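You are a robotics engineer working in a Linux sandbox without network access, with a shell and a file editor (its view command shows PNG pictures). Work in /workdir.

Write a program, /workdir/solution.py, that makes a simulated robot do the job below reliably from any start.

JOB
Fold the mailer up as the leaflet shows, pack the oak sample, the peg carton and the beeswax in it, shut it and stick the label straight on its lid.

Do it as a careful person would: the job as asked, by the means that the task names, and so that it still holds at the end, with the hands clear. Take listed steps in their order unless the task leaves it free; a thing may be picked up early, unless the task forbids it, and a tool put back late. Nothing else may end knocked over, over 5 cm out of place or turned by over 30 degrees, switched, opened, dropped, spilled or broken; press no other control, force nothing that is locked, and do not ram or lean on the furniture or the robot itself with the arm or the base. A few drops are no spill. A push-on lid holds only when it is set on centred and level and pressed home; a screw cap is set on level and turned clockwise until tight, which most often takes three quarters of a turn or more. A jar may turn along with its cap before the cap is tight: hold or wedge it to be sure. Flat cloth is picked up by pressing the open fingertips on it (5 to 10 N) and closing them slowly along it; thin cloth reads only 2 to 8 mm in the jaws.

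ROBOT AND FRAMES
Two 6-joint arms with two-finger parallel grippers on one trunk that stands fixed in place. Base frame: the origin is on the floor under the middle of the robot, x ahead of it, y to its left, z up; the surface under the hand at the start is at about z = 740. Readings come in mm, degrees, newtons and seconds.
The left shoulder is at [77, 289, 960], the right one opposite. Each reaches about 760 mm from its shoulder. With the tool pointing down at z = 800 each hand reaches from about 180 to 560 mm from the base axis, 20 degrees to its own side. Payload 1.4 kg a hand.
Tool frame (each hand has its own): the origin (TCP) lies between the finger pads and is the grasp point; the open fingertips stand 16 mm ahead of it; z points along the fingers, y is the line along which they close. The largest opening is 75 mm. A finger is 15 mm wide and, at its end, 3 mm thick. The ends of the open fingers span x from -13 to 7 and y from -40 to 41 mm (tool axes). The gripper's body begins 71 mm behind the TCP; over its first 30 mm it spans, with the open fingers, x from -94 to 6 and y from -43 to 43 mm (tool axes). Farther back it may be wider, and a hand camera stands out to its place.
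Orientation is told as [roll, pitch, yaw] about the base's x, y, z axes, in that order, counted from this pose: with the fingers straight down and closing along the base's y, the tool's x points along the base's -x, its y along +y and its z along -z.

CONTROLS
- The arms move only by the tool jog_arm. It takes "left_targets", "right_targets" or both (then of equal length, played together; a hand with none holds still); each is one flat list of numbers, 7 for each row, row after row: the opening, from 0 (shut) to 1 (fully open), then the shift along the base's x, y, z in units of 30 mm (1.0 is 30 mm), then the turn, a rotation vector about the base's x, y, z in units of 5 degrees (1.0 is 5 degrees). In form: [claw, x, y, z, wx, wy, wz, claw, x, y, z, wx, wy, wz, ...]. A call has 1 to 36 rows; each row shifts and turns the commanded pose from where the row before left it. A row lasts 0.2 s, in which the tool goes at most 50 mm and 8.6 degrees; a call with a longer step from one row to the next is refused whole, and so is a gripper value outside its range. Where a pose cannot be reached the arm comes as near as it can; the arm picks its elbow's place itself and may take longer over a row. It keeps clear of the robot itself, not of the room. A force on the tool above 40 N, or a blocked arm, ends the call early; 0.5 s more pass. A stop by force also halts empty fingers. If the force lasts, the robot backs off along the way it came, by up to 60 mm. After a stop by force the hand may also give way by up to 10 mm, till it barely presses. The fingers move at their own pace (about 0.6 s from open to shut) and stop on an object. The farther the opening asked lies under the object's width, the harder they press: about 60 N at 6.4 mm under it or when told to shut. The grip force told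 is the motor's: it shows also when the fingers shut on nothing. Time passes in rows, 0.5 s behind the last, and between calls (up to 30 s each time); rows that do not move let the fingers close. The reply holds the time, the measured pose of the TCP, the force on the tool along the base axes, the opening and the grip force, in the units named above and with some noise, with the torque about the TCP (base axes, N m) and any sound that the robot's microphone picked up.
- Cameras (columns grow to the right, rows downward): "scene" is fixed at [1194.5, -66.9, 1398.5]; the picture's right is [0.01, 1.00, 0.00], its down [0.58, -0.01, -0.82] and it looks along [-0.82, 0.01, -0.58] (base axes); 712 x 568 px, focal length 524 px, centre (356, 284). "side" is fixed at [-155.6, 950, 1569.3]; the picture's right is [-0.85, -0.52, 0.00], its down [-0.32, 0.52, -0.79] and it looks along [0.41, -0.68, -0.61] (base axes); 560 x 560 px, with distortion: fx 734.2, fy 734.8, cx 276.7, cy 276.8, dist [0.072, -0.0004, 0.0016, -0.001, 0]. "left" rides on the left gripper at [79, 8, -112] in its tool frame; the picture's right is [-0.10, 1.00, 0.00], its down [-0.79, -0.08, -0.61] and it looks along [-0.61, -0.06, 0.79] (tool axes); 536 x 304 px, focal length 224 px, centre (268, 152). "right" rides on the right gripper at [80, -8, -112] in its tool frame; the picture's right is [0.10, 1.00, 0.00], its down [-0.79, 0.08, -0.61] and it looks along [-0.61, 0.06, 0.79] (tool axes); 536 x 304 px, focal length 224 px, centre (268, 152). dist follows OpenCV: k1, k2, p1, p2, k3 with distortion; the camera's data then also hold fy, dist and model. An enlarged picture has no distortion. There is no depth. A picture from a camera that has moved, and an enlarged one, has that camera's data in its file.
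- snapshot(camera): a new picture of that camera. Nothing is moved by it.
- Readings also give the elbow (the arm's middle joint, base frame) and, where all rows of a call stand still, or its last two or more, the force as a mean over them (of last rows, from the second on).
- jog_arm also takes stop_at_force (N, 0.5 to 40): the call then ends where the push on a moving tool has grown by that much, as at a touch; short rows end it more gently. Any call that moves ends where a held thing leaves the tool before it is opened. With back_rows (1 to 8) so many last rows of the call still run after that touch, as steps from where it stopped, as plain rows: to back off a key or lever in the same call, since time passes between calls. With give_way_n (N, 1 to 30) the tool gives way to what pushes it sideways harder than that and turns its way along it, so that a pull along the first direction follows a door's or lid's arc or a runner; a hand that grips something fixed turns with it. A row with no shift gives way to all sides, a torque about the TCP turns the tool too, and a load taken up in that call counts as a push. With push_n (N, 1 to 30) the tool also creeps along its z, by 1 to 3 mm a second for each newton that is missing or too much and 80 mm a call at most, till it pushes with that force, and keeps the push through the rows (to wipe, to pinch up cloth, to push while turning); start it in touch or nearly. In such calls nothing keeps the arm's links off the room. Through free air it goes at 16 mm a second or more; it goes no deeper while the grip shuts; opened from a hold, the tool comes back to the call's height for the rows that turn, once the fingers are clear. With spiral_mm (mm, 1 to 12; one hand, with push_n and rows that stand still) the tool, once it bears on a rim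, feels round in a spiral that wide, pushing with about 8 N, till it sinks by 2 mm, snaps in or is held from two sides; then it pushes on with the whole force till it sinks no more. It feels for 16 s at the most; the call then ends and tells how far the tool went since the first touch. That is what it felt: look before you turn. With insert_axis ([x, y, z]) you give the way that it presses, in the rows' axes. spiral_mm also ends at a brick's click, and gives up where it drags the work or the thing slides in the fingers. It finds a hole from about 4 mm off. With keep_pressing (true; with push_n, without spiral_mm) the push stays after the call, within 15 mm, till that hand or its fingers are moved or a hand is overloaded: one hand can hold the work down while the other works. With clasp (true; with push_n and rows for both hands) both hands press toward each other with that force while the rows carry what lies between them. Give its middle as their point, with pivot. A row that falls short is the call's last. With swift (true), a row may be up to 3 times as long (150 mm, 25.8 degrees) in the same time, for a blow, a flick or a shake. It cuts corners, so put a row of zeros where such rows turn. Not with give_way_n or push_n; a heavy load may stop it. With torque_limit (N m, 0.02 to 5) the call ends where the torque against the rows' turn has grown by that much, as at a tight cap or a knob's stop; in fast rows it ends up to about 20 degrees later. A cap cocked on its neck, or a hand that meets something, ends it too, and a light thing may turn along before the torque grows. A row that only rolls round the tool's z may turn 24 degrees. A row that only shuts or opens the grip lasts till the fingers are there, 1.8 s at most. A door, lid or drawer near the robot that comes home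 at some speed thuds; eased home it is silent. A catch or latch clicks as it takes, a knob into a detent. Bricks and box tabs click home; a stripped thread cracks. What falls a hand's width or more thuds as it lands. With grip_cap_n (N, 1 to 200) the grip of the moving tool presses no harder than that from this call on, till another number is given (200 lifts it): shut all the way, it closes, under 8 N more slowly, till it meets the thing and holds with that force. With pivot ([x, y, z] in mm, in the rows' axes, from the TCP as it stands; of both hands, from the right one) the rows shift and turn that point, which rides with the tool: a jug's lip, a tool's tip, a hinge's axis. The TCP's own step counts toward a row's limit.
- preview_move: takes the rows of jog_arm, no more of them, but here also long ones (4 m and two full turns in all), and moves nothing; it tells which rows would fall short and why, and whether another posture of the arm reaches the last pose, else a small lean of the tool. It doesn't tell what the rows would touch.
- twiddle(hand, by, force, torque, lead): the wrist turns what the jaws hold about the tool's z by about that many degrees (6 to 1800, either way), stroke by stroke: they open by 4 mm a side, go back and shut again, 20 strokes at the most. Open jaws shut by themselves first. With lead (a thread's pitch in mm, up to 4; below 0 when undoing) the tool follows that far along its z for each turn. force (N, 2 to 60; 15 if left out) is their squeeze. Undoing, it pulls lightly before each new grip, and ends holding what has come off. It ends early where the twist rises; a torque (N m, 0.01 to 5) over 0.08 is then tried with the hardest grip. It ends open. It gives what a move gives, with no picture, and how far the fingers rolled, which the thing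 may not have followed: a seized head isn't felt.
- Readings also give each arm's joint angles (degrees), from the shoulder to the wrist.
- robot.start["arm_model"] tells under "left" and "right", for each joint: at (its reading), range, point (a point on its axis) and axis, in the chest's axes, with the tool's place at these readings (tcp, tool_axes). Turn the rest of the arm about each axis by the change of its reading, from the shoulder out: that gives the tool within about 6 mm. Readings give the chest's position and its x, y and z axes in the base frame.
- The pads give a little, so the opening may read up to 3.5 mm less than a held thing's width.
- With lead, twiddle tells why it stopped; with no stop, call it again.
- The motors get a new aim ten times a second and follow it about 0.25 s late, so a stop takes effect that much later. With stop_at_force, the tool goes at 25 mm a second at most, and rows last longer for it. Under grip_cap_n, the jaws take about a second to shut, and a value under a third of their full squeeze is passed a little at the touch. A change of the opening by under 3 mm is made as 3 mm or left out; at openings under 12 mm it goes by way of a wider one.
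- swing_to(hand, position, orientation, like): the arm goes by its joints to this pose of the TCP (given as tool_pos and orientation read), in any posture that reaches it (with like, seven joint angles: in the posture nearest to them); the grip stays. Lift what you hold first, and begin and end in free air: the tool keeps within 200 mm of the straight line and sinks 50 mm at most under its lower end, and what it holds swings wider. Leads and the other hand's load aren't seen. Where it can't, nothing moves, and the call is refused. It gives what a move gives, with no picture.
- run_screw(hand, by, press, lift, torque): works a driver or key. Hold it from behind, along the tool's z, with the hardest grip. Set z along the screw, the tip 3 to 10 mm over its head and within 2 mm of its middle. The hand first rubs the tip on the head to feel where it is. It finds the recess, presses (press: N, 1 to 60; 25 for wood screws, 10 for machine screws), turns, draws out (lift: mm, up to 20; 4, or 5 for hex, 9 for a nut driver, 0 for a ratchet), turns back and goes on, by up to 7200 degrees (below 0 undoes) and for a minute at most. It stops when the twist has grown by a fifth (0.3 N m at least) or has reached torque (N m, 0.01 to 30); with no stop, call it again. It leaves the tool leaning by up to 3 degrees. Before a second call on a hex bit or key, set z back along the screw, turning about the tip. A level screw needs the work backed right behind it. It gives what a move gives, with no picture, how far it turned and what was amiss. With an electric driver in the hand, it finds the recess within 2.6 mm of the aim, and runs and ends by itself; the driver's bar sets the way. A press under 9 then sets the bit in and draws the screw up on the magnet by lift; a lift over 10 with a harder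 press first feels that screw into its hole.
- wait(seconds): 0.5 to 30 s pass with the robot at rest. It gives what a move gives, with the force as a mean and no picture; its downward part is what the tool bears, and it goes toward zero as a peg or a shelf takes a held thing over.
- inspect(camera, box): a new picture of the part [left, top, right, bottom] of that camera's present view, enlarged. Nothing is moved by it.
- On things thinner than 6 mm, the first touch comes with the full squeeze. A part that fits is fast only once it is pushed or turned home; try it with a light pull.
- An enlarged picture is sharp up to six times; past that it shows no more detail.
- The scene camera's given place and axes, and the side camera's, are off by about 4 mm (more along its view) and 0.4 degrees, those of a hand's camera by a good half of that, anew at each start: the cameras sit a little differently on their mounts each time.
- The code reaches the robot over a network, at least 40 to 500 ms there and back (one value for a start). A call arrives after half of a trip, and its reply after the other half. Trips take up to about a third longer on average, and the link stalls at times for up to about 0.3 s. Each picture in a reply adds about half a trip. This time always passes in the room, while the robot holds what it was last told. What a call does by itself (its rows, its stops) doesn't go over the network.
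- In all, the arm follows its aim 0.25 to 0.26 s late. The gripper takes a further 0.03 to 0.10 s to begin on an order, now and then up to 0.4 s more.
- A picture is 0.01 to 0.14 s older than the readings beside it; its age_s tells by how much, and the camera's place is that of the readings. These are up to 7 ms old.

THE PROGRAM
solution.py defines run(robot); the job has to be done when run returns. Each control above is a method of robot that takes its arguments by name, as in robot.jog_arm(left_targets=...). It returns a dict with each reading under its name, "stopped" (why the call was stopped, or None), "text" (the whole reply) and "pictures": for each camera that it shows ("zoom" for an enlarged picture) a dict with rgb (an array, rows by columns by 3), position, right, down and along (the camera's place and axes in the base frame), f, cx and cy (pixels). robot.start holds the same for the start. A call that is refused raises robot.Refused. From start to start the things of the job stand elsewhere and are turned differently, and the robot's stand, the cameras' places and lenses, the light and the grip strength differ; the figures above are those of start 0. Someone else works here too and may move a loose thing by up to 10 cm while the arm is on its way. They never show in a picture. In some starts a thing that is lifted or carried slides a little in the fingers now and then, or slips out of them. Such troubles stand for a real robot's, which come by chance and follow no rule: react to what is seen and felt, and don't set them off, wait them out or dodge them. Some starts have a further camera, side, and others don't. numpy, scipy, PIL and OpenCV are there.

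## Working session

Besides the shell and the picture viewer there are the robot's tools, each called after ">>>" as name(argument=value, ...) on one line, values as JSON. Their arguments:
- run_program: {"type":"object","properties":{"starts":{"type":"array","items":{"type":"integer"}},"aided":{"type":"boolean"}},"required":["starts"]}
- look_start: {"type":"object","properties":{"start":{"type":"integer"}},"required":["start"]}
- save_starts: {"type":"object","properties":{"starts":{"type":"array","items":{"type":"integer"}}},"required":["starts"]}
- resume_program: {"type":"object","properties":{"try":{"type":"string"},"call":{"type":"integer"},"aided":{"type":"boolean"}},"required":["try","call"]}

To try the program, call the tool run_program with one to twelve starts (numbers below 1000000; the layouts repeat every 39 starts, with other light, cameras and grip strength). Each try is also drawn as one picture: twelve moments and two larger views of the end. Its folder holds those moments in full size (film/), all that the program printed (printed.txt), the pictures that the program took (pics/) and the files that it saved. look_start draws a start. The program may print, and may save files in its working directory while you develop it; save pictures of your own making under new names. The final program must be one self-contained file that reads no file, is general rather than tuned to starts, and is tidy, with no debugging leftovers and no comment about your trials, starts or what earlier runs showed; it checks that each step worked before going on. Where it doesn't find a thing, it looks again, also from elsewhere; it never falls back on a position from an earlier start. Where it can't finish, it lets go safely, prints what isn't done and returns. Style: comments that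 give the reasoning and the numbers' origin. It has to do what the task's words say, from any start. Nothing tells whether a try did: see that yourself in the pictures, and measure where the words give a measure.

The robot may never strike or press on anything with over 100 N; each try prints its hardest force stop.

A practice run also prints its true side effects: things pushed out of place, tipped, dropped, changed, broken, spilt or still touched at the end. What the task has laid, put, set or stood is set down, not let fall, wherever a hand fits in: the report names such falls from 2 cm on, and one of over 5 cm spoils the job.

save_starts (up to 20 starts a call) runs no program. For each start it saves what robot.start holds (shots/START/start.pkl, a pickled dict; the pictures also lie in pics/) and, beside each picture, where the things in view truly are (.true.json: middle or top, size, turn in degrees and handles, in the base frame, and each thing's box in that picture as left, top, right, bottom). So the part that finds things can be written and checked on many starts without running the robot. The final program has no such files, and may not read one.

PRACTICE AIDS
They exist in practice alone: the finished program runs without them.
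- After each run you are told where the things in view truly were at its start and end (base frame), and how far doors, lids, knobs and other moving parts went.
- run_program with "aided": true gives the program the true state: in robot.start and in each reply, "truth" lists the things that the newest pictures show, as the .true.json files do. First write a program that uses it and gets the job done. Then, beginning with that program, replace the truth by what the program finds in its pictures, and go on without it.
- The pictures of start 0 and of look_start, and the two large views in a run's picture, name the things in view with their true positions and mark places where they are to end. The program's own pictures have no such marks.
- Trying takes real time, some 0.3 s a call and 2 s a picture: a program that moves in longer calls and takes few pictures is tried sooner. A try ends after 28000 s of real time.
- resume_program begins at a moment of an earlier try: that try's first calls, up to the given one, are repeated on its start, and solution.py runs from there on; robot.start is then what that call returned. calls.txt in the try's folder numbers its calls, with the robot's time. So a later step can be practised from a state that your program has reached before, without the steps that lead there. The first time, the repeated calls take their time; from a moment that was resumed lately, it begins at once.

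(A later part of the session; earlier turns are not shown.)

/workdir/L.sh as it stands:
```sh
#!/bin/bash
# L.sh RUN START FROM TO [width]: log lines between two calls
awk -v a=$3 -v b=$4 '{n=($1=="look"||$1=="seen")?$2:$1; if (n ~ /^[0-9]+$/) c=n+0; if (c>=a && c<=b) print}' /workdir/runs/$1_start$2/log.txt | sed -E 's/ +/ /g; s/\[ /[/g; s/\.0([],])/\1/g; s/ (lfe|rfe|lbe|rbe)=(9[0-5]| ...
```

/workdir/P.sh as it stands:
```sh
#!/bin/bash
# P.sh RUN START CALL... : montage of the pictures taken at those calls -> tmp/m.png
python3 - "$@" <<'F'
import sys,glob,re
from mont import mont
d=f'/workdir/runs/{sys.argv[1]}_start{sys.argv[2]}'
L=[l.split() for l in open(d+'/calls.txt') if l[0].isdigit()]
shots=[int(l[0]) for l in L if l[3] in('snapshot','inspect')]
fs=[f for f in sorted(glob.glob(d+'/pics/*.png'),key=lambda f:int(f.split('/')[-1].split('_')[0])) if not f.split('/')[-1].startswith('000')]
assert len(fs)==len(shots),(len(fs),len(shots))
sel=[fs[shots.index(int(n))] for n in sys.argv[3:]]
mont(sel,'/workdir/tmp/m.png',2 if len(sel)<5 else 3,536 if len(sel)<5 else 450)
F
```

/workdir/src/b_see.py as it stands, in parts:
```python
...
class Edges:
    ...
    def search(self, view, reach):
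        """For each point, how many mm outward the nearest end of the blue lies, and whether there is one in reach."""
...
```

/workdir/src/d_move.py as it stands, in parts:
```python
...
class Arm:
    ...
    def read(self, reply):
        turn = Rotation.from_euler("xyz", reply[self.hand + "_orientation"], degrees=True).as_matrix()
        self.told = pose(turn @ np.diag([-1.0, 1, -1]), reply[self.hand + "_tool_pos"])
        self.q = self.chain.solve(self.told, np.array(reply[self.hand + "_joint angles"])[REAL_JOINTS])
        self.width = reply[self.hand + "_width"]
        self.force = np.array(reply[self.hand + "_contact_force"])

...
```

```bash
cd /workdir && cat > rs.py <<'E'
import sys,glob,re
for run in sys.argv[1:]:
  for d in sorted(glob.glob(f'runs/{run}_start*')):
    try: L=open(d+'/log.txt').read().splitlines()
    except: continue
    out=[]
    for l in L:
        m=re.match(r'\s*(\d+)\s+t=\s*\d+\s+(upright again|upright|level|45|72|drawn down|home): ([rl]) \[(.*?)\] err\[(.*?)\] w(\S+) g\S+ F\[(.*?)\](.*)',l)
        if 'click' in l and out: out.append('CLICK')
        if not m: continue
        h=m[3]; g=lambda k:(re.search(r'\b'+k+r'=(-?\d+)',m[8]) or [0,'.'])[1]
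        sq=lambda s:' '.join(s.replace('.','').split())
        if m[2].startswith('upright'): out.append(f'\n  {m[1]} {h} up {g(h+"ow")}'); continue
        if m[2] in('level',): out.append(f'L[{sq(m[5])}] F[{sq(m[7])}] {g(h+"ow")}/{g(h+"wt")}/{g(h+"iw")} b{g("bw")} f{g("fw")} e{g(h+"be")},{g(h+"fe")}')
        elif m[2]=='drawn down': out.append(f'd{g(h+"wt")}')
        else: out.append(f'{m[2]}:{g(h+"wt")}/{g(h+"iw")}')
    if out: print(d[5:],' '.join(out)[:700])
E
python3 rs.py 060 059 058 057 056| cut -c1-220
```

```text
060_start1 
  409 r up 83 L[6 3 1] F[5 -3 8] 90/68/24 b. f. e90,90 45:79/68 72:78/78 d71 d68 d68 d67 
  444 r up 70 45:25/74 72:19/80 d8 d40 d. d. d. d. 
  583 r up . L[7 -1 -8] F[1 0 2] 16/46/103 b. f. e89,89 45:50/115 72:53/114 d54 d56 d56 d54 d50 d53 d53 d53 
  699 r up 17 L[9 -7 -8] F[0 1 2] 9/30/74 b. f69 e88,90 45:28/69 72:28/69 d28
060_start10 
  388 r up 86 L[3 2 0] F[4 0 7] 90/69/23 b. f. e90,91 45:71/71 72:75/82 d70 d67 d66 d64 home:70/110
060_start12 
  451 r up 84 L[4 5 1] F[3 -1 4] 90/65/28 b. f92 e90,90 45:73/67 72:74/85 d69 d61 d62 d61 d61 d60
060_start2 
  390 r up 85 L[6 1 0] F[3 -1 7] 90/68/24 b. f. e90,91 45:73/72 72:76/82 d71 d69 d67 d66 
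  425 r up 88 45:31/106 72:29/108 
  477 l up 19 L[-7 -6 -8] F[0 1 2] 19/./. b43 f53 e50,90 45:./. 72:./. d. d. d. d. d. d. d. d.
060_start20 
  360 r up 85 L[7 0 -3] F[1 1 3] 90/85/12 b. f88 e92,90 45:98/37 72:98/56 CLICK d80 home:86/93 
  388 l up 85 L[-3 0 -6] F[-3 0 4] 90/86/12 b. f. e90,90 45:98/40 72:98/59 CLICK d80 home:80/99 home:./.
060_start36 
  368 r up 83 L[1 2 2] F[2 1 5] 90/67/23 b. f. e90,90 45:75/68 72:77/82 d71 d65 d67 d64 home:66/104
060_start4 
  337 r up 83 L[3 2 5] F[4 0 8] 90/13/78 b. f. e90,91 45:4/92 72:2/96 
  353 r up 90 45:2/94 72:2/96 
  369 r up 90 45:2/94 72:2/96 
  384 r up 90 45:2/94 72:2/96 CLICK 
  498 r up . L[5 -9 -8] F[1 3 2] 16/./60 b. f92 e89,90 45:9/60 72:9/60 d9 d9 d9 d9 d9 d9 d9 d9 
  607 r up . L[5 -7 -6] F[1 -1 2] 15/./57 b. f68 e85,91 45:8/57 72:8/57 d8 d8 d8 d8 d8 d8 d8 d8
060_start6 
  362 r up 84 L[6 2 0] F[3 0 9] 90/68/24 b. f. e90,90 45:98/46 72:98/58 CLICK d80 home:86/95 
  389 l up 84 L[-3 3 -5] F[0 2 2] 90/86/12 b. f. e90,90 45:98/43 72:98/57 CLICK d80 home:92/88
060_start71 
  413 r up 85 L[5 0 0] F[3 0 6] 90/70/22 b. f. e92,90 45:98/50 72:98/60 
  422 r up 90 45:55/76 72:65/91 CLICK d83 home:83/96 
  453 l up 85 L[-2 0 -3] F[0 2 4] 90/85/12 b. f. e91,90 45:98/41 72:98/58 CLICK d80 home:87/92 home:./.
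059_start25 
  388 r up 85 L[3 1 1] F[2 -1 6] 90/68/24 b. f92 e90,90 45:85/57 72:88/69 CLICK d80 home:83/97 
  419 l up 84 L[-2 2 -1] F[-2 2 5] 89/81/12 b. f. e90,90 45:96/48 72:98/60 CLICK d80 home:83/97 home:./.
059_start32 
  347 r up 84 L[4 3 1] F[5 -4 8] 90/66/27 b. f. e92,90 45:70/75 72:70/86 d69 72:44/74 d44 72:44/74 d45 72:45/74 d45 CLICK
059_start7 
  350 r up 83 L[4 1 1] F[2 1 7] 90/66/27 b. f. e90,90 45:98/48 72:98/58 CLICK d81 home:93/88 
  380 l up 84 L[-3 1 -3] F[-1 0 3] 90/83/12 b. f. e90,90 45:98/43 72:98/57 CLICK d81 home:86/94 home:./.
058_start14 
  371 r up 84 L[2 2 -5] F[1 1 4] 89/86/12 b. f. e90,90 45:98/46 72:98/57 CLICK home:81/98 
  399 l up -14 L[-6 -6 -8] F[-1 1 1] -7/./. b87 f88 e.,. 45:./. 72:./.
058_start25 
  429 r up 84 L[1 1 0] F[4 0 8] 90/67/25 b. f92 e92,90 45:89/52 72:92/64 CLICK home:86/93 
  458 l up 84 L[-3 1 -4] F[0 2 4] 90/85/12 b. f. e92,90 45:98/45 72:98/58 CLICK home:84/95
058_start7 
  412 r up 84 L[6 1 -3] F[2 1 4] 90/70/29 b. f. e91,90 45:72/74 72:75/83 home:46/73
058_start9 
  390 r up 83 L[6 1 -5] F[1 0 3] 90/88/11 b. f87 e90,90 45:98/42 72:98/57 CLICK home:82/98 
  418 l up 84 L[-1 1 -3] F[-1 1 3] 90/85/12 b. f. e90,90 45:98/44 72:98/58 CLICK home:89/90
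```

```bash
cd /workdir && ./L.sh 060 4 308 345 180
```

```text
310 t=500 back 94: r [89 26 -3] err[1 -3 -3] w2.2 g53 F[0 4 7] M=374,-71,742,-87,0 row=19 bw=92 fw=49
 look 312 169/275 [371.1 -68.9 -87. ] fr=50 ba=94 li=-35 ro=21 lo=20 | M=374,-71,742,-87,0 row=19 bw=92 fw=49
315 t=506 landed: l [-90 35 66] err[-1 0 -1] w64.4 g0 F[1 2 17] M=374,-70,741,-87,0 row=19 low=19 bw=92
319 t=513 alone: l [-90 35 66] err[-1 0 -1] w64.4 g0 F[0 1 18] M=374,-71,741,-87,0 low=19 bw=92 row=19
 look 321 236/363 [372.2 -68.8 -86.9] fr=50 ba=92 li=-31 ro=21 lo=20 | M=374,-71,741,-87,0 low=19 bw=92 row=19
325 t=523 pinched: r [89 -58 66] err[1 -1 1] w2.8 g6 F[0 2 0] M=374,-71,742,-87,0 low=19 row=19 fw=49
326 t=525 front: r [90 -9 44] err[2 4 0] w2.9 g6 F[3 -10 5] M=375,-71,742,-87,0 row=19 low=19 fw=92
327 t=526 up: r [90 -11 35] err[2 1 -4] w3.0 g7 F[1 0 11] M=375,-71,741,-87,0 row=19 low=19
328 t=528 both: l [-91 3 65] err[-3 0 -2] w64.6 g0 F[0 0 19] M=375,-71,741,-87,0 row=19 lfe=98 low=19
332 t=535 alone: l [-92 3 65] err[-3 0 -2] w64.6 g0 F[0 0 20] M=375,-71,741,-87,0 low=19 bw=92 row=19
 look 334 238/334 [373.7 -68.8 -86.7] fr=51 ba=92 li=-31 ro=20 lo=20 | M=375,-71,741,-87,0 low=19 bw=92 row=19
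337 t=544 upright: r [93 -11 132] err[-1 1 2] w74.6 g0 F[2 5 1] M=375,-71,741,-87,0 riw=7 rwt=8 low=19 row=83
338 t=547 level: r [38 -17 80] err[3 2 5] w70.7 g0 F[4 0 8] M=375,-71,741,-87,0 rwt=13 riw=78 row=90 low=19
339 t=550 45: r [42 -17 73] err[-8 2 32] w52.9 g15 F[7 -6 23] M=375,-71,741,-87,0 riw=92 rwt=4 row=90 low=19
340 t=551 72: r [53 -16 69] err[-16 3 39] w49.4 g54 F[9 -5 23] M=375,-71,741,-87,0 riw=96 rwt=2 row=90 low=19
341 t=553 pinched 0: r [69 -16 67] err[-20 3 36] w48.7 g14 F[4 -6 24] M=375,-71,741,-87,0 riw=95 rwt=4 row=90 low=19
342 t=556 pinched 13: r [76 -16 65] err[-12 3 34] w35.5 g24 F[3 -4 22] M=375,-71,741,-87,0 rwt=3 riw=98 row=90 low=19
343 t=558 pinched 13: r [78 -15 65] err[-11 4 34] w32.4 g53 F[5 -1 22] M=375,-71,741,-87,0 rwt=2 riw=101 row=90 low=19
344 t=560 pinched 0: r [77 -15 67] err[-11 4 36] w30.4 g53 F[7 -5 26] M=375,-71,741,-87,0 rwt=2 riw=103 row=90 low=19
345 t=563 pinched 18: r [84 -16 68] err[-4 3 37] w16.8 g53 F[8 -2 30] M=375,-70,741,-87,0 riw=106 row=90 low=19
```

```bash
cd /workdir && cat src/k_shut.py; ./L.sh 060 6 515 575 180
```

```text
# ---------------------------------------------------------------- shutting

WING_CREASE, LID_CREASE, TUCK_CREASE = 81.7, 128.0, 243.0
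BESIDE = aim((215, 0, 200), 0, (40, -14), OPEN)


def in_plane(frame, point, slant, width, at=(0, 0, 10)):
    """The jaws round a panel, coming from its right side and by `slant` degrees from its far end."""
    return aim(NOTHING, 0, (90 - slant, 0), width, at=at).moved(frame @ shift(*point) @ spin(X, -90))


class Shutter(Folder):
    def steady(self, hand):
        """Presses the box on the table by the front end of a side wall, leaning out of the lid's way."""
        if self.holds(hand):
            return
        if self.holds(OTHER[hand]):
            self.let_go(OTHER[hand])
        self.park(*HANDS)
        self.survey()
        on = aim((93, -18, 73), -127, (23, -25))
        self.move(hand, on.moved(shift(15, 0, 45)), on.moved(shift(z=7)), within=1.5)
        self.press(hand, on, on.but(force=(-5, 0, -20)), speed=50); self.show("steady", hand)

    def look_at_lid(self, hand, ranges):
        self.move(hand, BESIDE)
        self.survey(ranges, 3, (hand, "scene"))

    def raise_lid(self, hand, last=18):
        def pulling(angle, force):
            frame = self.panel(hand, "tuck", {"lid": angle})
            return aim(apply(frame, (10, 305, 0)), -105, (14, -39), 0, force * frame[:3, 2], (7, 0, -2))

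        self.steady(OTHER[hand])
        rest = self.angle("lid")
        near = pulling(rest, 0).moved(shift(y=10, z=6))
        self.move(hand, near.moved(shift(120)), near)
        self.press(hand, *[pulling(a, 1.2) for a in steps(rest, last, 10)], speed=70, rest=1); self.show("raised", hand)
        self.press(hand, *[pulling(a, 0) for a in steps(last, -12)], pulling(-12, 0).moved(shift(120)), speed=120)
        self.world.expect("lid", 2, 5)
        self.look_at_lid(hand, {"lid": (-35, 30)})

    def fold_wing(self, hand):
        name = hand + " wing"

        def pinching(angle, lid, width=0):
            frame = self.panel(hand, "right wing", {"lid": lid, "right wing": angle})
            return in_plane(frame, (WING_CREASE + 42, LID_CREASE + 68, CARD / 2), 42, width)

        self.steady(OTHER[hand])
        lid = self.angle("lid")
        around = pinching(self.angle(name), lid, 40)
        self.move(hand, around.drawn_back(60), around, within=2)
        self.press(hand, around.but(0), rest=5, grip_cap_n=200); self.show("pinched", hand)
        self.require(0.8 < self.arms[hand].width < 6, "the card is not in the jaws")
        low = min(lid, 0)
        self.press(hand, *[pinching(a, low) for a in steps(0, 105, 10)], speed=80, rest=1); self.show("twisted", hand)
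        self.press(hand, *[pinching(a, low) for a in steps(105, 53, 10)], speed=120)
        self.press(hand, pinching(53, low, 36), rest=2)
        self.move(hand, pinching(53, low, 36).drawn_back(55), pinching(15, low, 36).drawn_back(75))
        self.world.expect(name, 53, 5)
        self.look_at_lid(hand, {"lid": (-35, 30), name: (0, 80)})

        def squeezing(angle, force):
            # The front fingertip goes round the crease at 42 mm; the rear finger backs the lid.
            front, rear = CARD / 2 + 42 * sin(angle) - CARD / 2 * cos(angle), np.interp(angle, (90, 130), (-6, 0))
            frame = self.panel(hand, "lid", {"lid": np.interp(angle, (60, 90), (lid, min(lid, 0)))})
            jaws = in_plane(frame, (WING_CREASE + 42 * cos(angle) + 5, LID_CREASE + 68, CARD / 2 + (front + rear) / 2), 30,
                            front - rear + 3 * (angle < 175) - 4 * (angle >= 175), (0, 0, 16))
            return jaws.but(force=(-force * sin(angle), 0, -force / 2))

        lid, rest = self.angle("lid"), self.angle(name)
        near = squeezing(max(rest, 50), 0).moved(shift(12))
        self.move(hand, near.drawn_back(60), near, within=2)
        self.press(hand, *[squeezing(a, np.interp(a, (50, 110), (0.5, 3))) for a in steps(max(rest, 50), 120, 10)], speed=50); self.show("120", hand)
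        self.press(hand, *[squeezing(a, 3) for a in steps(120, 170, 10)[1:]], speed=40); self.show("170", hand)
        self.press(hand, squeezing(180, 0).but(0), rest=4); self.show("flat", hand)
        self.press(hand, *[squeezing(a, 0) for a in steps(160, 75, 15)], speed=70); self.show("let", hand)
        self.move(hand, squeezing(75, 0).drawn_back(60))
        self.world.expect(name, 93, 5)
        self.look_at_lid(hand, {"lid": (-35, 30), name: (30, 110)})

    def crease_tuck(self, hand):
        def pinching(lid, tuck, width=0):
            frame = self.panel(hand, "tuck", {"lid": lid, "tuck": tuck})
            return in_plane(frame, (38, TUCK_CREASE + 44, CARD / 2), 68, width)

        self.steady(OTHER[hand])
        # Up there the wrist must lean toward the robot by 15 degrees; the closing jaws bend the flap by what is lacking.
        lacking = max(15 - self.angle("lid"), 0)
        lid, first = self.angle("lid") - 0.38 * lacking, 1.38 * lacking
        around = pinching(lid, first, 44)
        self.move(hand, around.drawn_back(40).moved(shift(70)), around.drawn_back(40), around, within=2)
        self.press(hand, around.but(0), rest=5, grip_cap_n=200); self.show("pinched", hand)
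        self.require(0.8 < self.arms[hand].width < 6, "the card is not in the jaws")
        self.press(hand, *[pinching(np.interp(a, (first, 116), (lid, -44)), a) for a in steps(first, 116, 8)], speed=70, rest=1); self.show("creased", hand)
        self.press(hand, *[pinching(np.interp(a, (58, 116), (-15, -44)), a) for a in steps(116, 58, 10)], speed=100); self.show("back", hand)
        self.press(hand, pinching(-15, 58, 36), rest=2)
        self.move(hand, pinching(-15, 58, 36).drawn_back(45), pinching(-15, 58, 36).drawn_back(45).moved(shift(90)))
        self.world.expect("lid", -15, 5)
        self.world.expect("tuck", 58, 5)
        self.look_at_lid(hand, {"lid": (-40, 20), "tuck": (20, 80)})

    def shut(self, hand):
        self.steady(OTHER[hand])
        lid, rest = self.angle("lid"), self.angle("tuck")

        def force(lid, tuck):
            """What the front fingertip must put on the flap to turn both creases (some 150 and 190 N mm)."""
            across = np.clip(3.5 * (tuck - rest), 0, 190) / 38
            along = (150 - across * (115 * cos(tuck) + 38)) / (115 * sin(tuck))
            return self.panel(hand, "tuck", {"lid": lid, "tuck": tuck})[:3, :3] @ (0, along, across)

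        def pushing(lid, tuck, lean, width):
            frame = self.panel(hand, "tuck", {"lid": lid, "tuck": tuck})
            return against("tuck", frame, (20, TUCK_CREASE + 38), 0, (22, -lean), width, 1).but(force=force(lid, tuck))

        def astride(lid, tuck):
            """The fingertips on both sides of the ridge: their distance sets the flap's angle."""
            frames = [self.panel(hand, name, {"lid": lid, "tuck": tuck}) for name in ("tuck", "lid")]
            front, rear = apply(frames[0], (25, TUCK_CREASE + 38, 1)), apply(frames[1], (25, TUCK_CREASE - 30, -2))
            span = rear - front
            return aim((front + rear) / 2, 0, (22, -np.degrees(np.arctan2(span[2], span[1]))), np.linalg.norm(span),
                       force(lid, tuck), (7, 0, 16.3))

        def pressing(lid, lean, force, width=OPEN):
            frame = self.panel(hand, "lid", {"lid": lid})
            return aim(apply(frame, (25, TUCK_CREASE - 30, 1)), 0, (22, -lean), width, force * frame[:3, 2], (7, -width / 2, 16.3))

        near = pushing(lid, rest - 14, 22, OPEN).but(force=NOTHING)
        self.move(hand, near.moved(shift(100, 0, 45)), near.moved(shift(z=35)), near, within=2)
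        knots, lids = (min(rest + 5, 79), 80, 97), np.maximum(lid, (-90, 20, 42))
        path = [pushing(np.interp(a, knots, lids), a, *blend(a, knots, (22, 18, 12), (75, 75, 50))) for a in steps(knots[0], 97, 3)]
        lacking = self.insist(hand, self.placed(hand, path)); self.show("lid 42", hand)
        # The flap's end clears the front wall if it is folded by 108 degrees when the lid is at 57.
        for path in ([astride(max(np.interp(a, (100, 118), (43, 47)), lid), a) for a in steps(100, 118, 4)],
                     [astride(a, 118) for a in steps(max(47, lid), 56, 4)], [astride(a, 117) for a in steps(56, 66, 4)]):
            lacking = self.insist(hand, self.placed(hand, path), lacking); self.show("folded", hand)
        self.press(hand, pressing(66, 45, 3, 40), pressing(67, 25, 3, 60), pressing(68, 6, 3), speed=60, rest=1); self.show("opened", hand)
        self.press(hand, *[pressing(a, 6, np.interp(a, (66, 90), (3, 7))) for a in steps(70, 91, 6)], speed=40, rest=1); self.show("down", hand)
        self.press(hand, pressing(91, 6, 14), speed=40, rest=1); self.show("home", hand)
        self.press(hand, pressing(90, 6, 0), pressing(90, 6, 0).moved(shift(z=30)), speed=60, rest=1); self.show("off", hand)
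        self.world.expect("lid", 88, 2)
        self.world.expect("tuck", 90, 2)
        self.look_at_lid(hand, {"lid": (40, 92)})
        self.let_go(OTHER[hand])

    def lid_steps(self):
        lid = {"lid": (-45, 40)}
        return [Step("raise the lid", partial(self.raise_lid, "right"), "lid", -14, lid),
                *(Step(f"fold the {hand} wing", partial(self.fold_wing, hand), f"{hand} wing", 80, {**lid, f"{hand} wing": (0, 110)})
                  for hand in ("right", "left")),
                Step("crease the tuck flap", partial(self.crease_tuck, "left"), "tuck", 45, {**lid, "tuck": (0, 80)}),
                Step("shut the lid", partial(self.shut, "left"), "lid", 85, {"lid": (-30, 92), "tuck": (30, 125)})]
 look 518 249/663 [388.1 1.6 -90.9] fr=92 ba=92 ro=90 rt=90 ri=90 rw=91 lo=90 lt=90 li=90 | M=391,2,741,-91,0 lwt=93 low=90 liw=87 fw=89 li=3 bw=90 rlw=93
== fold the right wing done at call 519 t=769
 look 524 119/357 [388.1 1.7 -90.9] fr=92 ba=92 ro=90 rt=90 ri=90 rw=91 lo=90 lt=90 li=90 | M=391,2,741,-91,0 lwt=92 rwt=85 rlw=93 low=90 row=90 liw=87 riw=94
527 t=785 steady: r [93 -26 67] err[0 -8 -6] w0.0 g39 F[3 1 19] M=391,2,741,-91,0 rwt=85 row=90 riw=94 rlw=93 fw=89 lwt=92 li=3
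529 t=788 pinched: l [-124 54 138] err[-1 1 0] w2.2 g50 F[-1 3 3] M=391,2,741,-91,0 rwt=85 row=90 riw=94 rlw=93 lwt=92 fw=90
530 t=794 twisted: l [-74 14 137] err[-3 0 0] w2.2 g51 F[-5 -1 0] M=391,2,741,-91,0 llw=105 rwt=85 row=90 riw=94 rlw=93 lwt=92 li=2 liw=87
 look 536 264/729 [387.2 4.9 -90.7] fr=92 ba=92 ro=90 rt=90 ri=90 rw=92 lo=90 lt=90 li=90 lw=52 | M=391,3,741,-91,0 rwt=85 row=90 riw=94 rlw=93 fw=90 li=2 bw=90 llw=53
539 t=808 120: l [-66 36 133] err[-1 -2 -5] w42.9 g1 F[-4 -1 2] M=391,3,741,-91,0 llw=115 rwt=85 row=90 riw=94 rlw=93 lwt=92 li=3
540 t=810 170: l [-53 52 131] err[-8 1 -8] w12.9 g1 F[-3 -5 1] M=391,3,741,-91,0 llw=163 rwt=85 row=90 riw=94 rlw=93 lwt=92
541 t=812 flat: l [-52 55 131] err[-8 0 -7] w6.3 g23 F[-2 -5 0] M=390,3,742,-90,0 llw=172 rwt=85 row=90 riw=94 rlw=93 lwt=92
542 t=814 let: l [-99 41 139] err[-2 2 0] w52.2 g0 F[-1 3 1] M=390,3,741,-90,0 rwt=85 llw=94 row=90 riw=94 rlw=93 lwt=92
 look 546 239/700 [386.8 5.1 -90.6] fr=92 ba=92 li=-4 ro=90 rt=90 ri=90 rw=92 lo=90 lt=90 li=90 lw=93 | M=390,3,741,-90,0 rwt=85 row=90 riw=94 rlw=93 fw=90 bw=90 llw=94
== fold the left wing done at call 547 t=817
549 t=822 pinched: l [-38 61 223] err[0 -3 -3] w2.2 g52 F[-2 0 3] M=392,3,741,-92,0 rwt=85 tf=19 row=90 riw=94 rlw=93 llw=94 li=-3 fw=90
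550 t=825 creased: l [-37 94 174] err[1 2 6] w2.2 g51 F[-2 1 5] M=392,3,741,-92,0 rwt=85 tf=110 row=90 riw=94 llw=94 li=-32 rlw=93 fw=90
551 t=827 back: l [-38 52 213] err[0 0 -1] w2.2 g51 F[0 1 0] M=392,3,742,-92,0 rwt=85 tf=53 row=90 riw=94 rlw=93 llw=94 li=-6 fw=90
 look 556 248/645 [388.5 5.7 -91.6] fr=92 ba=92 li=-10 tu=39 ro=90 rt=90 ri=90 rw=91 lo=90 lt=90 li=90 lw=93 | M=392,3,741,-92,0 rwt=85 row=90 riw=94 rlw=93 fw=90 bw=89 li=-4 llw=9
NOT DONE crease the tuck flap
 look 564 127/334 [387.1 7.1 -92.1] fr=92 ba=92 li=-9 tu=39 ro=90 rt=90 ri=90 rw=91 lo=90 lt=90 li=90 lw=93 | M=391,7,741,-92,0 lwt=92 rwt=86 llw=94 low=90 rlw=93 row=90 liw=87 riw
 look 566 128/331 [387.1 6.8 -92.1] fr=92 ba=92 li=-9 tu=39 ro=90 rt=90 ri=90 rw=91 lo=90 lt=90 li=90 lw=93 | M=391,7,741,-92,0 lwt=92 rwt=86 llw=94 low=90 rlw=93 row=90 liw=87 riw
568 t=852 steady: r [93 -27 67] err[0 -9 -6] w0.0 g36 F[4 1 22] M=391,7,741,-92,0 rwt=86 row=90 riw=94 rlw=93 fw=90 lwt=92 llw=94 low=90
570 t=857 pinched: l [-37 75 221] err[1 -1 -3] w0.0 g36 F[-2 -2 -2] M=391,7,741,-92,0 rwt=86 tf=53 row=90 riw=94 rlw=93 li=-4 llw=94 fw=90
TROUBLE crease the tuck flap the card is not in the jaws
```

```bash
cd /workdir && cat src/y_dev.py | head -100; grep -n "^ *33[0-9]\|^ *32[6-9]" runs/060_start4/log.txt | cut -c1-330; ./P.sh 060 4 333 334
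```

```text
import resource, pickle, os, copy, time, traceback, glob, re
np.set_printoptions(precision=1, suppress=True, linewidth=200)
FAKE = os.environ.get('V'); NUMBER = int(FAKE or re.findall(r'start(\d+)', os.getcwd())[-1])
class Stub:
    def __init__(s, robot, start): s.robot, s.start = robot, start
    def __getattr__(s, k): return getattr(s.robot, k)
def freeze(o):
    if isinstance(o, (Room, Plan, Thing)): return ('#', type(o).__name__, freeze(o.__dict__))
    if callable(o): return ('#', 'fn', o.__name__)
    return {k: freeze(v) for k, v in o.items()} if isinstance(o, dict) else [freeze(v) for v in o] if isinstance(o, list) else o
def thaw(o):
    if isinstance(o, tuple) and o[:1] == ('#',):
        if o[1] == 'fn': return globals()[o[2]]
        r = object.__new__(globals()[o[1]]); r.__dict__.update(thaw(o[2])); return r
    return {k: thaw(v) for k, v in o.items()} if isinstance(o, dict) else [thaw(v) for v in o] if isinstance(o, list) else o
TOP = globals().get('Packer', Folder)
class Dev(TOP):
    def __init__(s, robot):
        s.n = 0; s.tr = {}; s.fits = []; s.out = open('log.txt', 'a'); s.clock = 0; s.done = None; s.fresh = []; c = None; now = robot.start
        if now['clock'] > 1:
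            f = min(glob.glob(f'/workdir/ckpt/{NUMBER}_*.pkl'), key=lambda f: (round(abs(float(f[:-4].split('_')[-1]) - now['clock']), 1), -os.path.getmtime(f)))
            c = pickle.load(open(f, 'rb')); robot = Stub(robot, c.get('start') or pickle.load(open(f'/workdir/ckpt/start{NUMBER}.pkl', 'rb'))); s.say('resumed', f, now['clock'])
        s.upd(robot.start); s.cams = {k: View(v) for k, v in robot.start['pictures'].items() if k not in HANDS}
        super().__init__(robot)
        if c:
            s.__dict__.update(thaw(c['dev'])); s.world.__dict__.update(c['world'])
            for h, a in s.arms.items():
                a.__dict__.update(c[h]); a.aim = Aim(**c[h + 'aim']); a.read(now)
        fit = s.world.fit
        def logged(views, *a, **o):
            w = s.world; g = fit(views, *a, **o)
            if s.done: s.say(f'   look {s.n} {g[0]}/{g[1]}', w.x[w.at['mailer']], ' '.join(f'{s.short(k)}={a:.0f}' for k, a in w.angles().items() if abs(a) > 1.5), '|', s.state())
            return g
        s.world.fit = logged
    def reckon(s, views, ranges, slid):
        vs = []
        for v in views:
            v = copy.copy(v); v.rgb = v.rgb.clip(0, 255).astype(np.uint8); v.tones = None; vs.append(v.__dict__)
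        w = s.world; rec = dict(n=s.n, views=vs, x0=w.x.copy(), P0=w.P.copy(), seen=dict(w.last_seen_at), ranges=ranges, slid=slid, mounts=w.mounts, truth={k: s.tr[k] for k in s.fresh}, old=dict(s.tr))
        try: super().reckon(views, ranges, slid)
        finally: s.dump(dict(rec, x=w.x.copy()))
    def checkpoint(s, name):
        s.done = name
        if FAKE: return
        s.call('wait', seconds=0.5)
        f = f'/workdir/ckpt/start{NUMBER}.pkl'
        if not os.path.exists(f): pickle.dump(s.robot.start, open(f, 'wb'))
        c = dict( dev=freeze({k: v for k, v in s.__dict__.items() if k in ('n', 'tr', 'done') + KEEP}), world={k: v for k, v in s.world.__dict__.items() if k not in ('chains', 'fit')})
        for h, a in s.arms.items(): c[h] = {k: v for k, v in a.__dict__.items() if k not in ('world', 'chain', 'aim')}; c[h + 'aim'] = a.aim.__dict__
        pickle.dump(c, open(f'/workdir/ckpt/{NUMBER}_{name.replace(" ", "-")}_{s.clock}.pkl', 'wb')); s.say(f'== {name} done at call {s.n} t={s.clock:.0f}')
    def upd(s, r):
        for t in r.get('truth', []): s.tr[t['name']] = t
        if 'truth' in r: s.fresh = [t['name'] for t in r['truth']]
        s.clock = r.get('clock', s.clock)
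        if 'left_grip_force' in r: s.last = r
    def call(s, tool, **a):
        r = super().call(tool, **a); s.n += 1; s.upd(r)
        if tool in ('jog_arm', 'swing_to', 'wait'):
            extra = [l for l in r['text'].split('\n') if not any(l.startswith(k) for k in ('clock', 'left_', 'right_', 'chest', 'left joints allow', 'right joints allow', 'stops so far'))]
            extra += [(k, v) for k, v in r.items() if k not in s.robot.start and k != 'truth' and not k.startswith(HANDS)]
            if extra: s.say('  ', s.n, extra)
        return r
    def say(s, *a): print(*a, file=s.out, flush=True)
    def short(s, k): return ''.join(w[0] for w in k.split()) if ' ' in k else k[:2]
    def now(s, k, default=0): return s.tr.get('mailer ' + k, {}).get('now', default)
    def zoom(s, name, P, half):
        v = s.cams[name]; p = v.project(P); h = half * v.f[0] / v.depth(P)
        return s.call('inspect', camera=name, box=[int(p[0] - h), int(p[1] - h), int(p[0] + h), int(p[1] + h)])
    def peek(s, half=200):
        for n in s.cams: s.zoom(n, s.world.floor()[:3, 3] + (0, 0, 50), half)
    def state(s):
        m = s.tr.get('mailer')
        return ("M=%.0f,%.0f,%.0f,%.0f,%.0f " % (*m['centre'], m['yaw'], m['tilt']) if 'mailer' in s.fresh else '') + ' '.join(s.short(n[7:]) + f"={s.tr[n]['now']:.0f}" for n in s.fresh if abs(s.tr[n].get('now', 0)) >= 1.5)
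    def show(s, tag, *hs):
        B = inverse(s.world.floor()); out = f"{s.n} t={s.clock:.0f} {tag}:"
        for h in hs:
            a = s.arms[h]; p = apply(B @ a.tool(), a.aim.at)
            out += f" {h[0]} {np.round(p).astype(int)} err{np.round(p - apply(B @ a.aim.tool, a.aim.at)).astype(int)} w{a.width:.1f} g{s.last[h + '_grip_force']:.0f} F{np.round(B[:3, :3] @ a.force).astype(int)}"
        s.say(out, s.state())
    def seen(s, th, score, place, yaw):
        t = s.tr.get(th.name); e = ''
        if t: e = 'err %.1f %.1f %.1f z=%.0f tilt=%.0f%s' % ((place - flat(t['centre'])).real, (place - flat(t['centre'])).imag, 0 if th.corner else (yaw - t['yaw'] + 90) % 180 - 90, t['centre'][2], t['tilt'], '' if th.name in s.fresh else ' old')
        s.say(f'   seen {s.n} {th.name} {score:.2f} {place:.0f} {yaw:.0f}', e)
    def dump(s, fit):
        with open('fits.pkl', 'ab') as f: pickle.dump(fit, f)
    def save(s):
        pickle.dump(dict(start={k: v for k, v in s.robot.start.items() if k != 'pictures'}), open('log.pkl', 'wb'))
KEEP = ('room', 'lies')
def run(robot):
    t0 = time.time(); d = Dev(robot); todo = stages(d); names = [n for n, _ in todo]
    try:
        for name, step in todo[names.index(d.done) + 1 if d.done else 0:]:
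            step(); d.checkpoint(name)
    except Exception as e: d.say('FAILED', name, traceback.format_exc() if not isinstance(e, Hindered) else e)
    d.say('END', d.n, d.clock, 'cpu', round(time.process_time()), 'wall', round(time.time() - t0), 'MB', resource.getrusage(0).ru_maxrss // 1000)
    d.save()
96:326 t=525 front: r [90 -9 44] err[2 4 0] w2.9 g6 F[  3 -10   5] M=375,-71,742,-87,0 rfe=90 rbe=90 row=19 lbe=90 lfe=89 low=19 fw=92
97:327 t=526 up: r [ 90 -11  35] err[ 2  1 -4] w3.0 g7 F[ 1  0 11] M=375,-71,741,-87,0 rfe=90 rbe=90 row=19 lbe=90 lfe=89 low=19
98:328 t=528 both: l [-91   3  65] err[-3  0 -2] w64.6 g0 F[ 0  0 19] M=375,-71,741,-87,0 rfe=90 rbe=90 row=19 lbe=90 lfe=98 low=19
99:332 t=535 alone: l [-92   3  65] err[-3  0 -2] w64.6 g0 F[ 0  0 20] M=375,-71,741,-87,0 lbe=90 lfe=92 low=19 bw=92 row=19
101:337 t=544 upright: r [ 93 -11 132] err[-1  1  2] w74.6 g0 F[2 5 1] M=375,-71,741,-87,0 riw=7 lbe=90 rwt=8 lfe=92 low=19 row=83 rfe=90
102:338 t=547 level: r [ 38 -17  80] err[3 2 5] w70.7 g0 F[4 0 8] M=375,-71,741,-87,0 rwt=13 riw=78 row=90 rfe=91 lbe=90 lfe=92 rbe=90 low=19
103:339 t=550 45: r [ 42 -17  73] err[-8  2 32] w52.9 g15 F[ 7 -6 23] M=375,-71,741,-87,0 riw=92 rwt=4 row=90 lbe=90 rfe=90 lfe=92 rbe=90 low=19
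```

View /workdir/tmp/m.png

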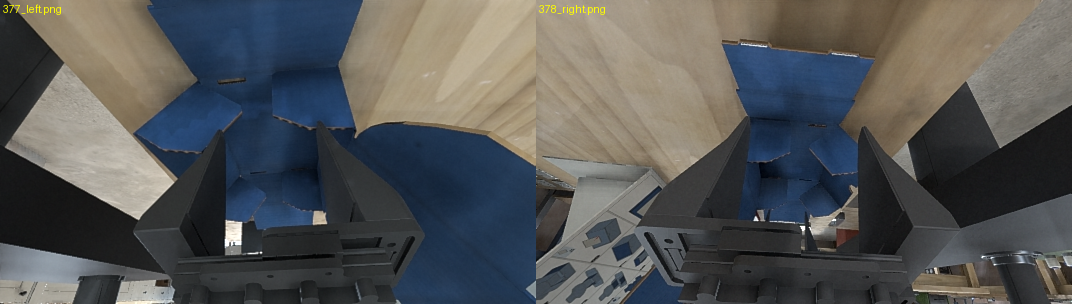

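```bash
cd /workdir && cat src/c_world.py src/e_work.py
```

```text
# ---------------------------------------------------------------- what is known

class World:
    """A Kalman filter over the errors of both arms, the fixed cameras, the mailer's place and its creases."""

    def __init__(self, start):
        self.chains = {hand: Chain(start, hand) for hand in HANDS}
        spread = {"mailer": [30, 30, 10], "creases": [0.2] * len(CREASES)}
        for hand in HANDS:
            spread[hand, "joints"] = [1, 1.5, 1.5, 3, 3, 3]
            spread[hand, "base"] = [10, 10, 8, 0.7, 0.7, 0.7]
            spread[hand, "tool"] = [1, 1, 1]
            spread[hand, "sag"] = [0.15, 0.15, 0.2]
            spread[hand, "play"] = [0.04, 0.03, 0.03, 0.07, 0.07, 0.07]
            spread[hand, "drift"] = DRIFT
        for camera in ("scene", "side"):
            spread[camera] = [5, 5, 5, 0.4, 0.4, 0.4]
        ends = np.cumsum([len(s) for s in spread.values()])
        self.at = {key: np.arange(end - len(s), end) for (key, s), end in zip(spread.items(), ends)}
        self.x = np.zeros(ends[-1])
        self.P = np.diag(np.concatenate(list(spread.values())) ** 2.0)
        for hand in HANDS:
            self.x[self.at[hand, "sag"]] = (0.28, 0.1, 0.42)
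            self.x[self.at[hand, "play"]] = (-0.14, -0.02, 0, -0.03, -0.04, -0.08)
        self.mounts = {hand: nominal_mount(hand) for hand in HANDS}
        self.last_seen_at = {hand: self.chains[hand].at for hand in HANDS}

    def floor(self):
        x, y, yaw = self.x[self.at["mailer"]]
        return shift(x, y, TABLE) @ spin(Z, yaw)

    def angles(self):
        return dict(zip(CREASES, self.x[self.at["creases"]]))

    def frames(self):
        return panel_frames(self.floor(), self.angles())

    def reset(self, index, values, spread):
        self.x[index] = values
        self.P[index, :] = self.P[:, index] = 0
        self.P[index, index] = np.square(spread)

    def index(self, crease):
        return self.at["creases"][CREASES.index(crease)]

    def expect(self, crease, angle, spread):
        self.reset([self.index(crease)], angle, spread)

    def loosen(self, mm, degrees):
        """The mailer may have slid by about that much."""
        index = self.at["mailer"]
        self.P[index, index] += np.square([mm, mm, degrees])

    def sag(self, hand, q):
        """What each of the three pitch joints bears: the reach of the next joint's middle, in units of 250 mm."""
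        tool, points, axes = self.chains[hand].forward(q)
        middles = np.array([points[3], (points[3] + points[5]) / 2, (points[5] + tool[:3, 3]) / 2])
        return np.cross(middles - points[1:4], -Z) @ axes[1] / (250, 250, 100)

    def correction(self, hand, q, way):
        """The pose that carries the tool from where it is read to where it is."""
        chain, x, at = self.chains[hand], self.x, self.at
        error = x[at[hand, "joints"]] + x[at[hand, "drift"]] + x[at[hand, "play"]] * way
        error[1:4] += x[at[hand, "sag"]] * self.sag(hand, q)
        return (nudge(x[at[hand, "base"]], chain.points[0]) @ chain.forward(q + error)[0]
                @ shift(*x[at[hand, "tool"]]) @ inverse(chain.forward(q)[0]))

    def place(self, view):
        """Sets the view's camera; returns a point and how the camera moves about it with each unknown."""
        A = np.zeros((6, len(self.x)))
        if view.name not in HANDS:
            about = view.told[:3, 3]
            view.camera = nudge(self.x[self.at[view.name]], about) @ view.told
            A[:, self.at[view.name]] = np.eye(6)
            return about, A
        hand, chain = view.name, self.chains[view.name]
        tool = self.correction(hand, view.q, view.way) @ view.told @ inverse(nominal_mount(hand))
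        view.camera = tool @ self.mounts[hand]
        J = chain.jacobian(view.q)
        A[:, self.at[hand, "joints"]] = A[:, self.at[hand, "drift"]] = J
        A[:, self.at[hand, "sag"]] = J[:, 1:4] * self.sag(hand, view.q)
        A[:, self.at[hand, "play"]] = J * view.way
        A[:, self.at[hand, "base"]] = np.eye(6)
        A[:3, self.at[hand, "base"][3:]] = np.radians(np.cross(np.eye(3), tool[:3, 3] - chain.points[0])).T
        A[:3, self.at[hand, "tool"]] = tool[:3, :3]
        return tool[:3, 3], A

    def wander(self, hand, q):
        """The part of an arm's error that no model holds fades as the arm leaves the place where it was seen."""
        kept = 0.8 * np.exp(-np.linalg.norm(q - self.last_seen_at[hand]) / 60)
        index = self.at[hand, "drift"]
        self.x[index] *= kept
        self.P[index, :] *= kept
        self.P[:, index] *= kept
        self.P[index, index] += (1 - kept ** 2) * np.square(DRIFT)
        self.last_seen_at[hand] = q

    def misses(self, view, reach):
        """How far the view's edges lie from where they are expected, and how the unknowns move them."""
        about, A = self.place(view)
        frames = self.frames()
        edges = Edges(view, frames, view.hidden)
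        if len(edges.points) == 0:
            return edges, np.zeros((0, len(self.x))), np.zeros(0), np.zeros(0, bool)
        misses, found = edges.search(view, reach)
        points, across = edges.points, edges.across
        J = -np.hstack([across, np.radians(np.cross(points - about, across))]) @ A
        J[:, self.at["mailer"]] = np.c_[across[:, :2], np.radians(np.cross(points - frames["floor"][:3, 3], across)[:, 2])]
        for k, name in enumerate(CREASES):
            _, at, axis, _ = PANELS[name]
            rides = np.array([name in lineage(panel) for panel in PANELS])[edges.panel]
            moment = np.radians(np.cross(points - apply(frames[name], at), across)) @ frames[name][:3, :3] @ axis
            J[:, self.at["creases"][k]] = moment * rides
        return edges, J, misses, found

    def search(self, views, choices):
        """Tries the values of each group of unknowns in turn, and keeps those whose silhouette covers most card.
        Scores are in square millimetres; each degree or millimetre off the expected value costs 4."""
        votes = [card_votes(view) * (2 * view.depth(self.floor()[:3, 3]) / view.f[0]) ** 2 for view in views]
        expected = self.x.copy()

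        def score(index, values):
            self.x[index] = values
            frames = self.frames()
            return (sum(np.sum(vote * silhouette(view, frames, vote.shape)) for view, vote in zip(views, votes))
                    - 4 * np.abs(values - expected[index]).max())

        for index, rows in choices * min(len(choices), 3):
            self.x[index] = max([self.x[index], *rows], key=partial(score, index))

    def fit(self, views, reaches=(12, 8, 5, 3, 2, 2)):
        """Moves the unknowns till the blank's edges lie on those in the views. Returns the share that does."""
        for view in views:
            if view.name in HANDS:
                self.wander(view.name, view.q)
        before, prior = self.x.copy(), np.linalg.inv(self.P)
        for reach in reaches:
            parts = [self.misses(view, reach) for view in views]
            J, misses, found = (np.concatenate([part[k] for part in parts]) for k in (1, 2, 3))
            step, information = robust_step(J[found], misses[found], reach / 3, prior, self.x - before)
            self.x = self.x + step
        self.P = np.linalg.inv(information)
        for view in views:
            self.place(view)
        good = found & (np.abs(misses - J @ step) < 1.2)
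        return good.sum(), len(good)


DRIFT = [0.08, 0.1, 0.1, 0.2, 0.2, 0.2]


# ---------------------------------------------------------------- folding

def hinge(crease, angle):
    _, at, axis, _ = PANELS[crease]
    return spin(axis, angle, at)


def steps(first, last, size=14):
    return np.linspace(first, last, int(abs(last - first) / size) + 2)


def blend(x, knots, *rows):
    """Each row's value at x, of values told at the knots."""
    return [np.interp(x, knots, row) for row in rows]


def raised_to(hand, z):
    return hand.moved(shift(z=max(z - apply(hand.tool, hand.at)[2], 0)))


OTHER = {"left": "right", "right": "left"}
NOTHING = np.zeros(3)
# A right fit finds 35 to 80 % of the edges (the arms hide the rest), a wrong one under 15 %.
FITS = 0.27
PARKED = aim((200, -10, 100), 0, (20, 0), OPEN)


class Worker(Rig):
    """Moves about the mailer. All are told in its frame, as for the right hand; the left mirrors them."""

    def require(self, holds, complaint):
        if not holds:
            raise Hindered(complaint)

    def placed(self, hand, aims):
        return [(a.mirrored() if hand == "left" else a).moved(self.world.floor()) for a in aims]

    def own(self, hand):
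        """The hand's last aim, as the moves tell it."""
        last = self.arms[hand].aim.moved(inverse(self.world.floor()))
        return last.mirrored() if hand == "left" else last

    def angle(self, crease):
        return self.world.angles()[crease]

    def panel(self, hand, name, changed=()):
        """A panel's frame as the hand's moves tell it, with some creases at other angles than now."""
        angles = {crease.replace(hand, "right") if hand in crease else crease.replace("right", "left"): angle
                  for crease, angle in self.world.angles().items()}
        return panel_frames(np.eye(4), {**angles, **dict(changed)})[name]

    def move(self, hand, *aims, **options):
        self.go(**options, **{hand: self.placed(hand, aims)})

    def press(self, hand, *aims, speed=50, rest=0, **options):
        return self.play({hand: self.placed(hand, aims)}, speed, rest, **options)

    def insist(self, hand, path, lacking=NOTHING, speed=45):
        """Follows a path under a load that is only roughly known. What the hand lacks at the end is added to the
        command, up to 15 mm, and returned."""
        arm = self.arms[hand]
        for _ in range(3):
            self.play({hand: [one.moved(shift(*lacking)) for one in path]}, speed, 1)
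            path = path[-1:]
            miss = apply(path[0].tool, path[0].at) - apply(arm.tool(), path[0].at)
            if np.linalg.norm(miss) < 3:
                break
            lacking = np.clip(lacking + 0.8 * miss, -15, 15)
        return lacking

    def route(self, hand, goal, height):
        """A way through the air with the fingertips at least so high. It follows the joints, which keeps them in range."""
        arm = self.arms[hand]
        ends = [raised_to(end, TABLE + height) for end in (arm.aim.but(force=NOTHING), goal)]
        first, last = postures(hand, np.array([end.tool for end in ends]))[0]
        path = ends[:1]
        for share in np.linspace(0, 1, int(np.abs(last - first).max() / 25) + 2)[1:-1]:
            path.append(Aim(arm.chain.forward(first + (last - first) * share)[0], goal.width))
            path[-1].tool[2, 3] = ends[0].toward(ends[1], share).tool[2, 3]
        return path + [ends[1], goal]

    def travel(self, hand, goal, height, **options):
        self.go(**{hand: self.route(hand, goal, height)}, **options)

    def park(self, *hands):
        paths = {}
        for hand in hands:
            now, (goal,) = self.arms[hand].aim.but(force=NOTHING), self.placed(hand, [PARKED])
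            change = between(now.tool, goal.tool)
            if np.linalg.norm(change[3:]) > 110:
                paths[hand] = self.route(hand, goal, 105)
            elif np.abs(change).max() > 4 or now.width < OPEN:
                paths[hand] = [raised_to(now, TABLE + 105), goal]
        if paths:
            self.go(**paths)
        for hand in hands:
            if self.arms[hand].adrift:
                self.anchor(hand)

    def survey(self, ranges=(), slid=3, cameras=HANDS):
        """Looks how the mailer lies. `ranges` tell between which angles the creases that were worked on may be,
        or, for several creases together, list their angles."""
        self.reckon([self.view(name) for name in cameras], dict(ranges), slid)

    def reckon(self, views, ranges, slid):
        world, tries = self.world, []
        before = world.x.copy(), world.P.copy()
        creases = [([world.index(key)], steps(*span, 2.5)[:, None]) if isinstance(key, str) else
                   ([world.index(crease) for crease in key], span) for key, span in ranges.items()]
        for reach in sorted({slid, max(slid, 25), 60, 120}):
            world.x, world.P = before[0].copy(), before[1].copy()
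            for view in views:
                world.place(view)
            world.search(views, [([index], world.x[index] + np.linspace(-span, span, 15 if reach < 40 else 29)[:, None])
                                 for index, span in zip(world.at["mailer"], (reach, reach, min(reach / 2, 40))) if reach > 5] + creases)
            for index, _ in creases:
                world.reset(index, world.x[index], 4)
            world.loosen(min(reach, 20), min(reach, 20) / 3)
            good, sought = world.fit(views)
            tries.append((good / max(sought, 60), world.x, world.P))
            if tries[-1][0] > FITS:
                break
        share, x, P = max(tries, key=lambda tried: tried[0])
        world.x, world.P = (x, P) if share > FITS / 2 else before
        self.require(share > FITS / 2, "the mailer does not look as it should")
        self.require(abs(flat((x - before[0])[world.at["mailer"]])) < slid + 30, "the mailer has been moved")

    def holds(self, hand):
        return self.arms[hand].aim.force.any()

    def hold(self, hand, spot, camera, lean, width=0, force=22):
        """Presses the mailer on the table with the fingertips."""
        down = touch((*spot, CARD), -Z, camera, lean, width)
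        self.move(hand, down.moved(shift(z=105)), down.moved(shift(z=6)))
        self.press(hand, down, down.but(force=-force * Z), speed=70)

    def let_go(self, hand):
        self.press(hand, self.own(hand).but(force=NOTHING), speed=100)
        self.park(hand)

    def pinch(self, hand, around, grip, thickness=CARD):
        around = around.but(34, NOTHING)
        self.move(hand, around.moved(shift(0, -20, 70)), around, within=2)
        self.press(hand, around.but(0), rest=9, grip_cap_n=grip); self.show("pinched", hand)
        self.require(0.8 < self.arms[hand].width < thickness + 3, "the card is not in the jaws")

    def unpinch(self, hand):
        loose = self.own(hand).but(force=NOTHING)
        self.press(hand, loose, speed=100)
        self.press(hand, loose.but(30), rest=2, grip_cap_n=200)
        tip = apply(loose.tool, (0, 0, 16))
        away = max(np.degrees(np.arcsin(-loose.tool[1, 2])), 0)
        self.move(hand, loose.but(30).moved(shift(0, -30, 40) @ spin(X, away, tip)))
        self.park(hand)
```

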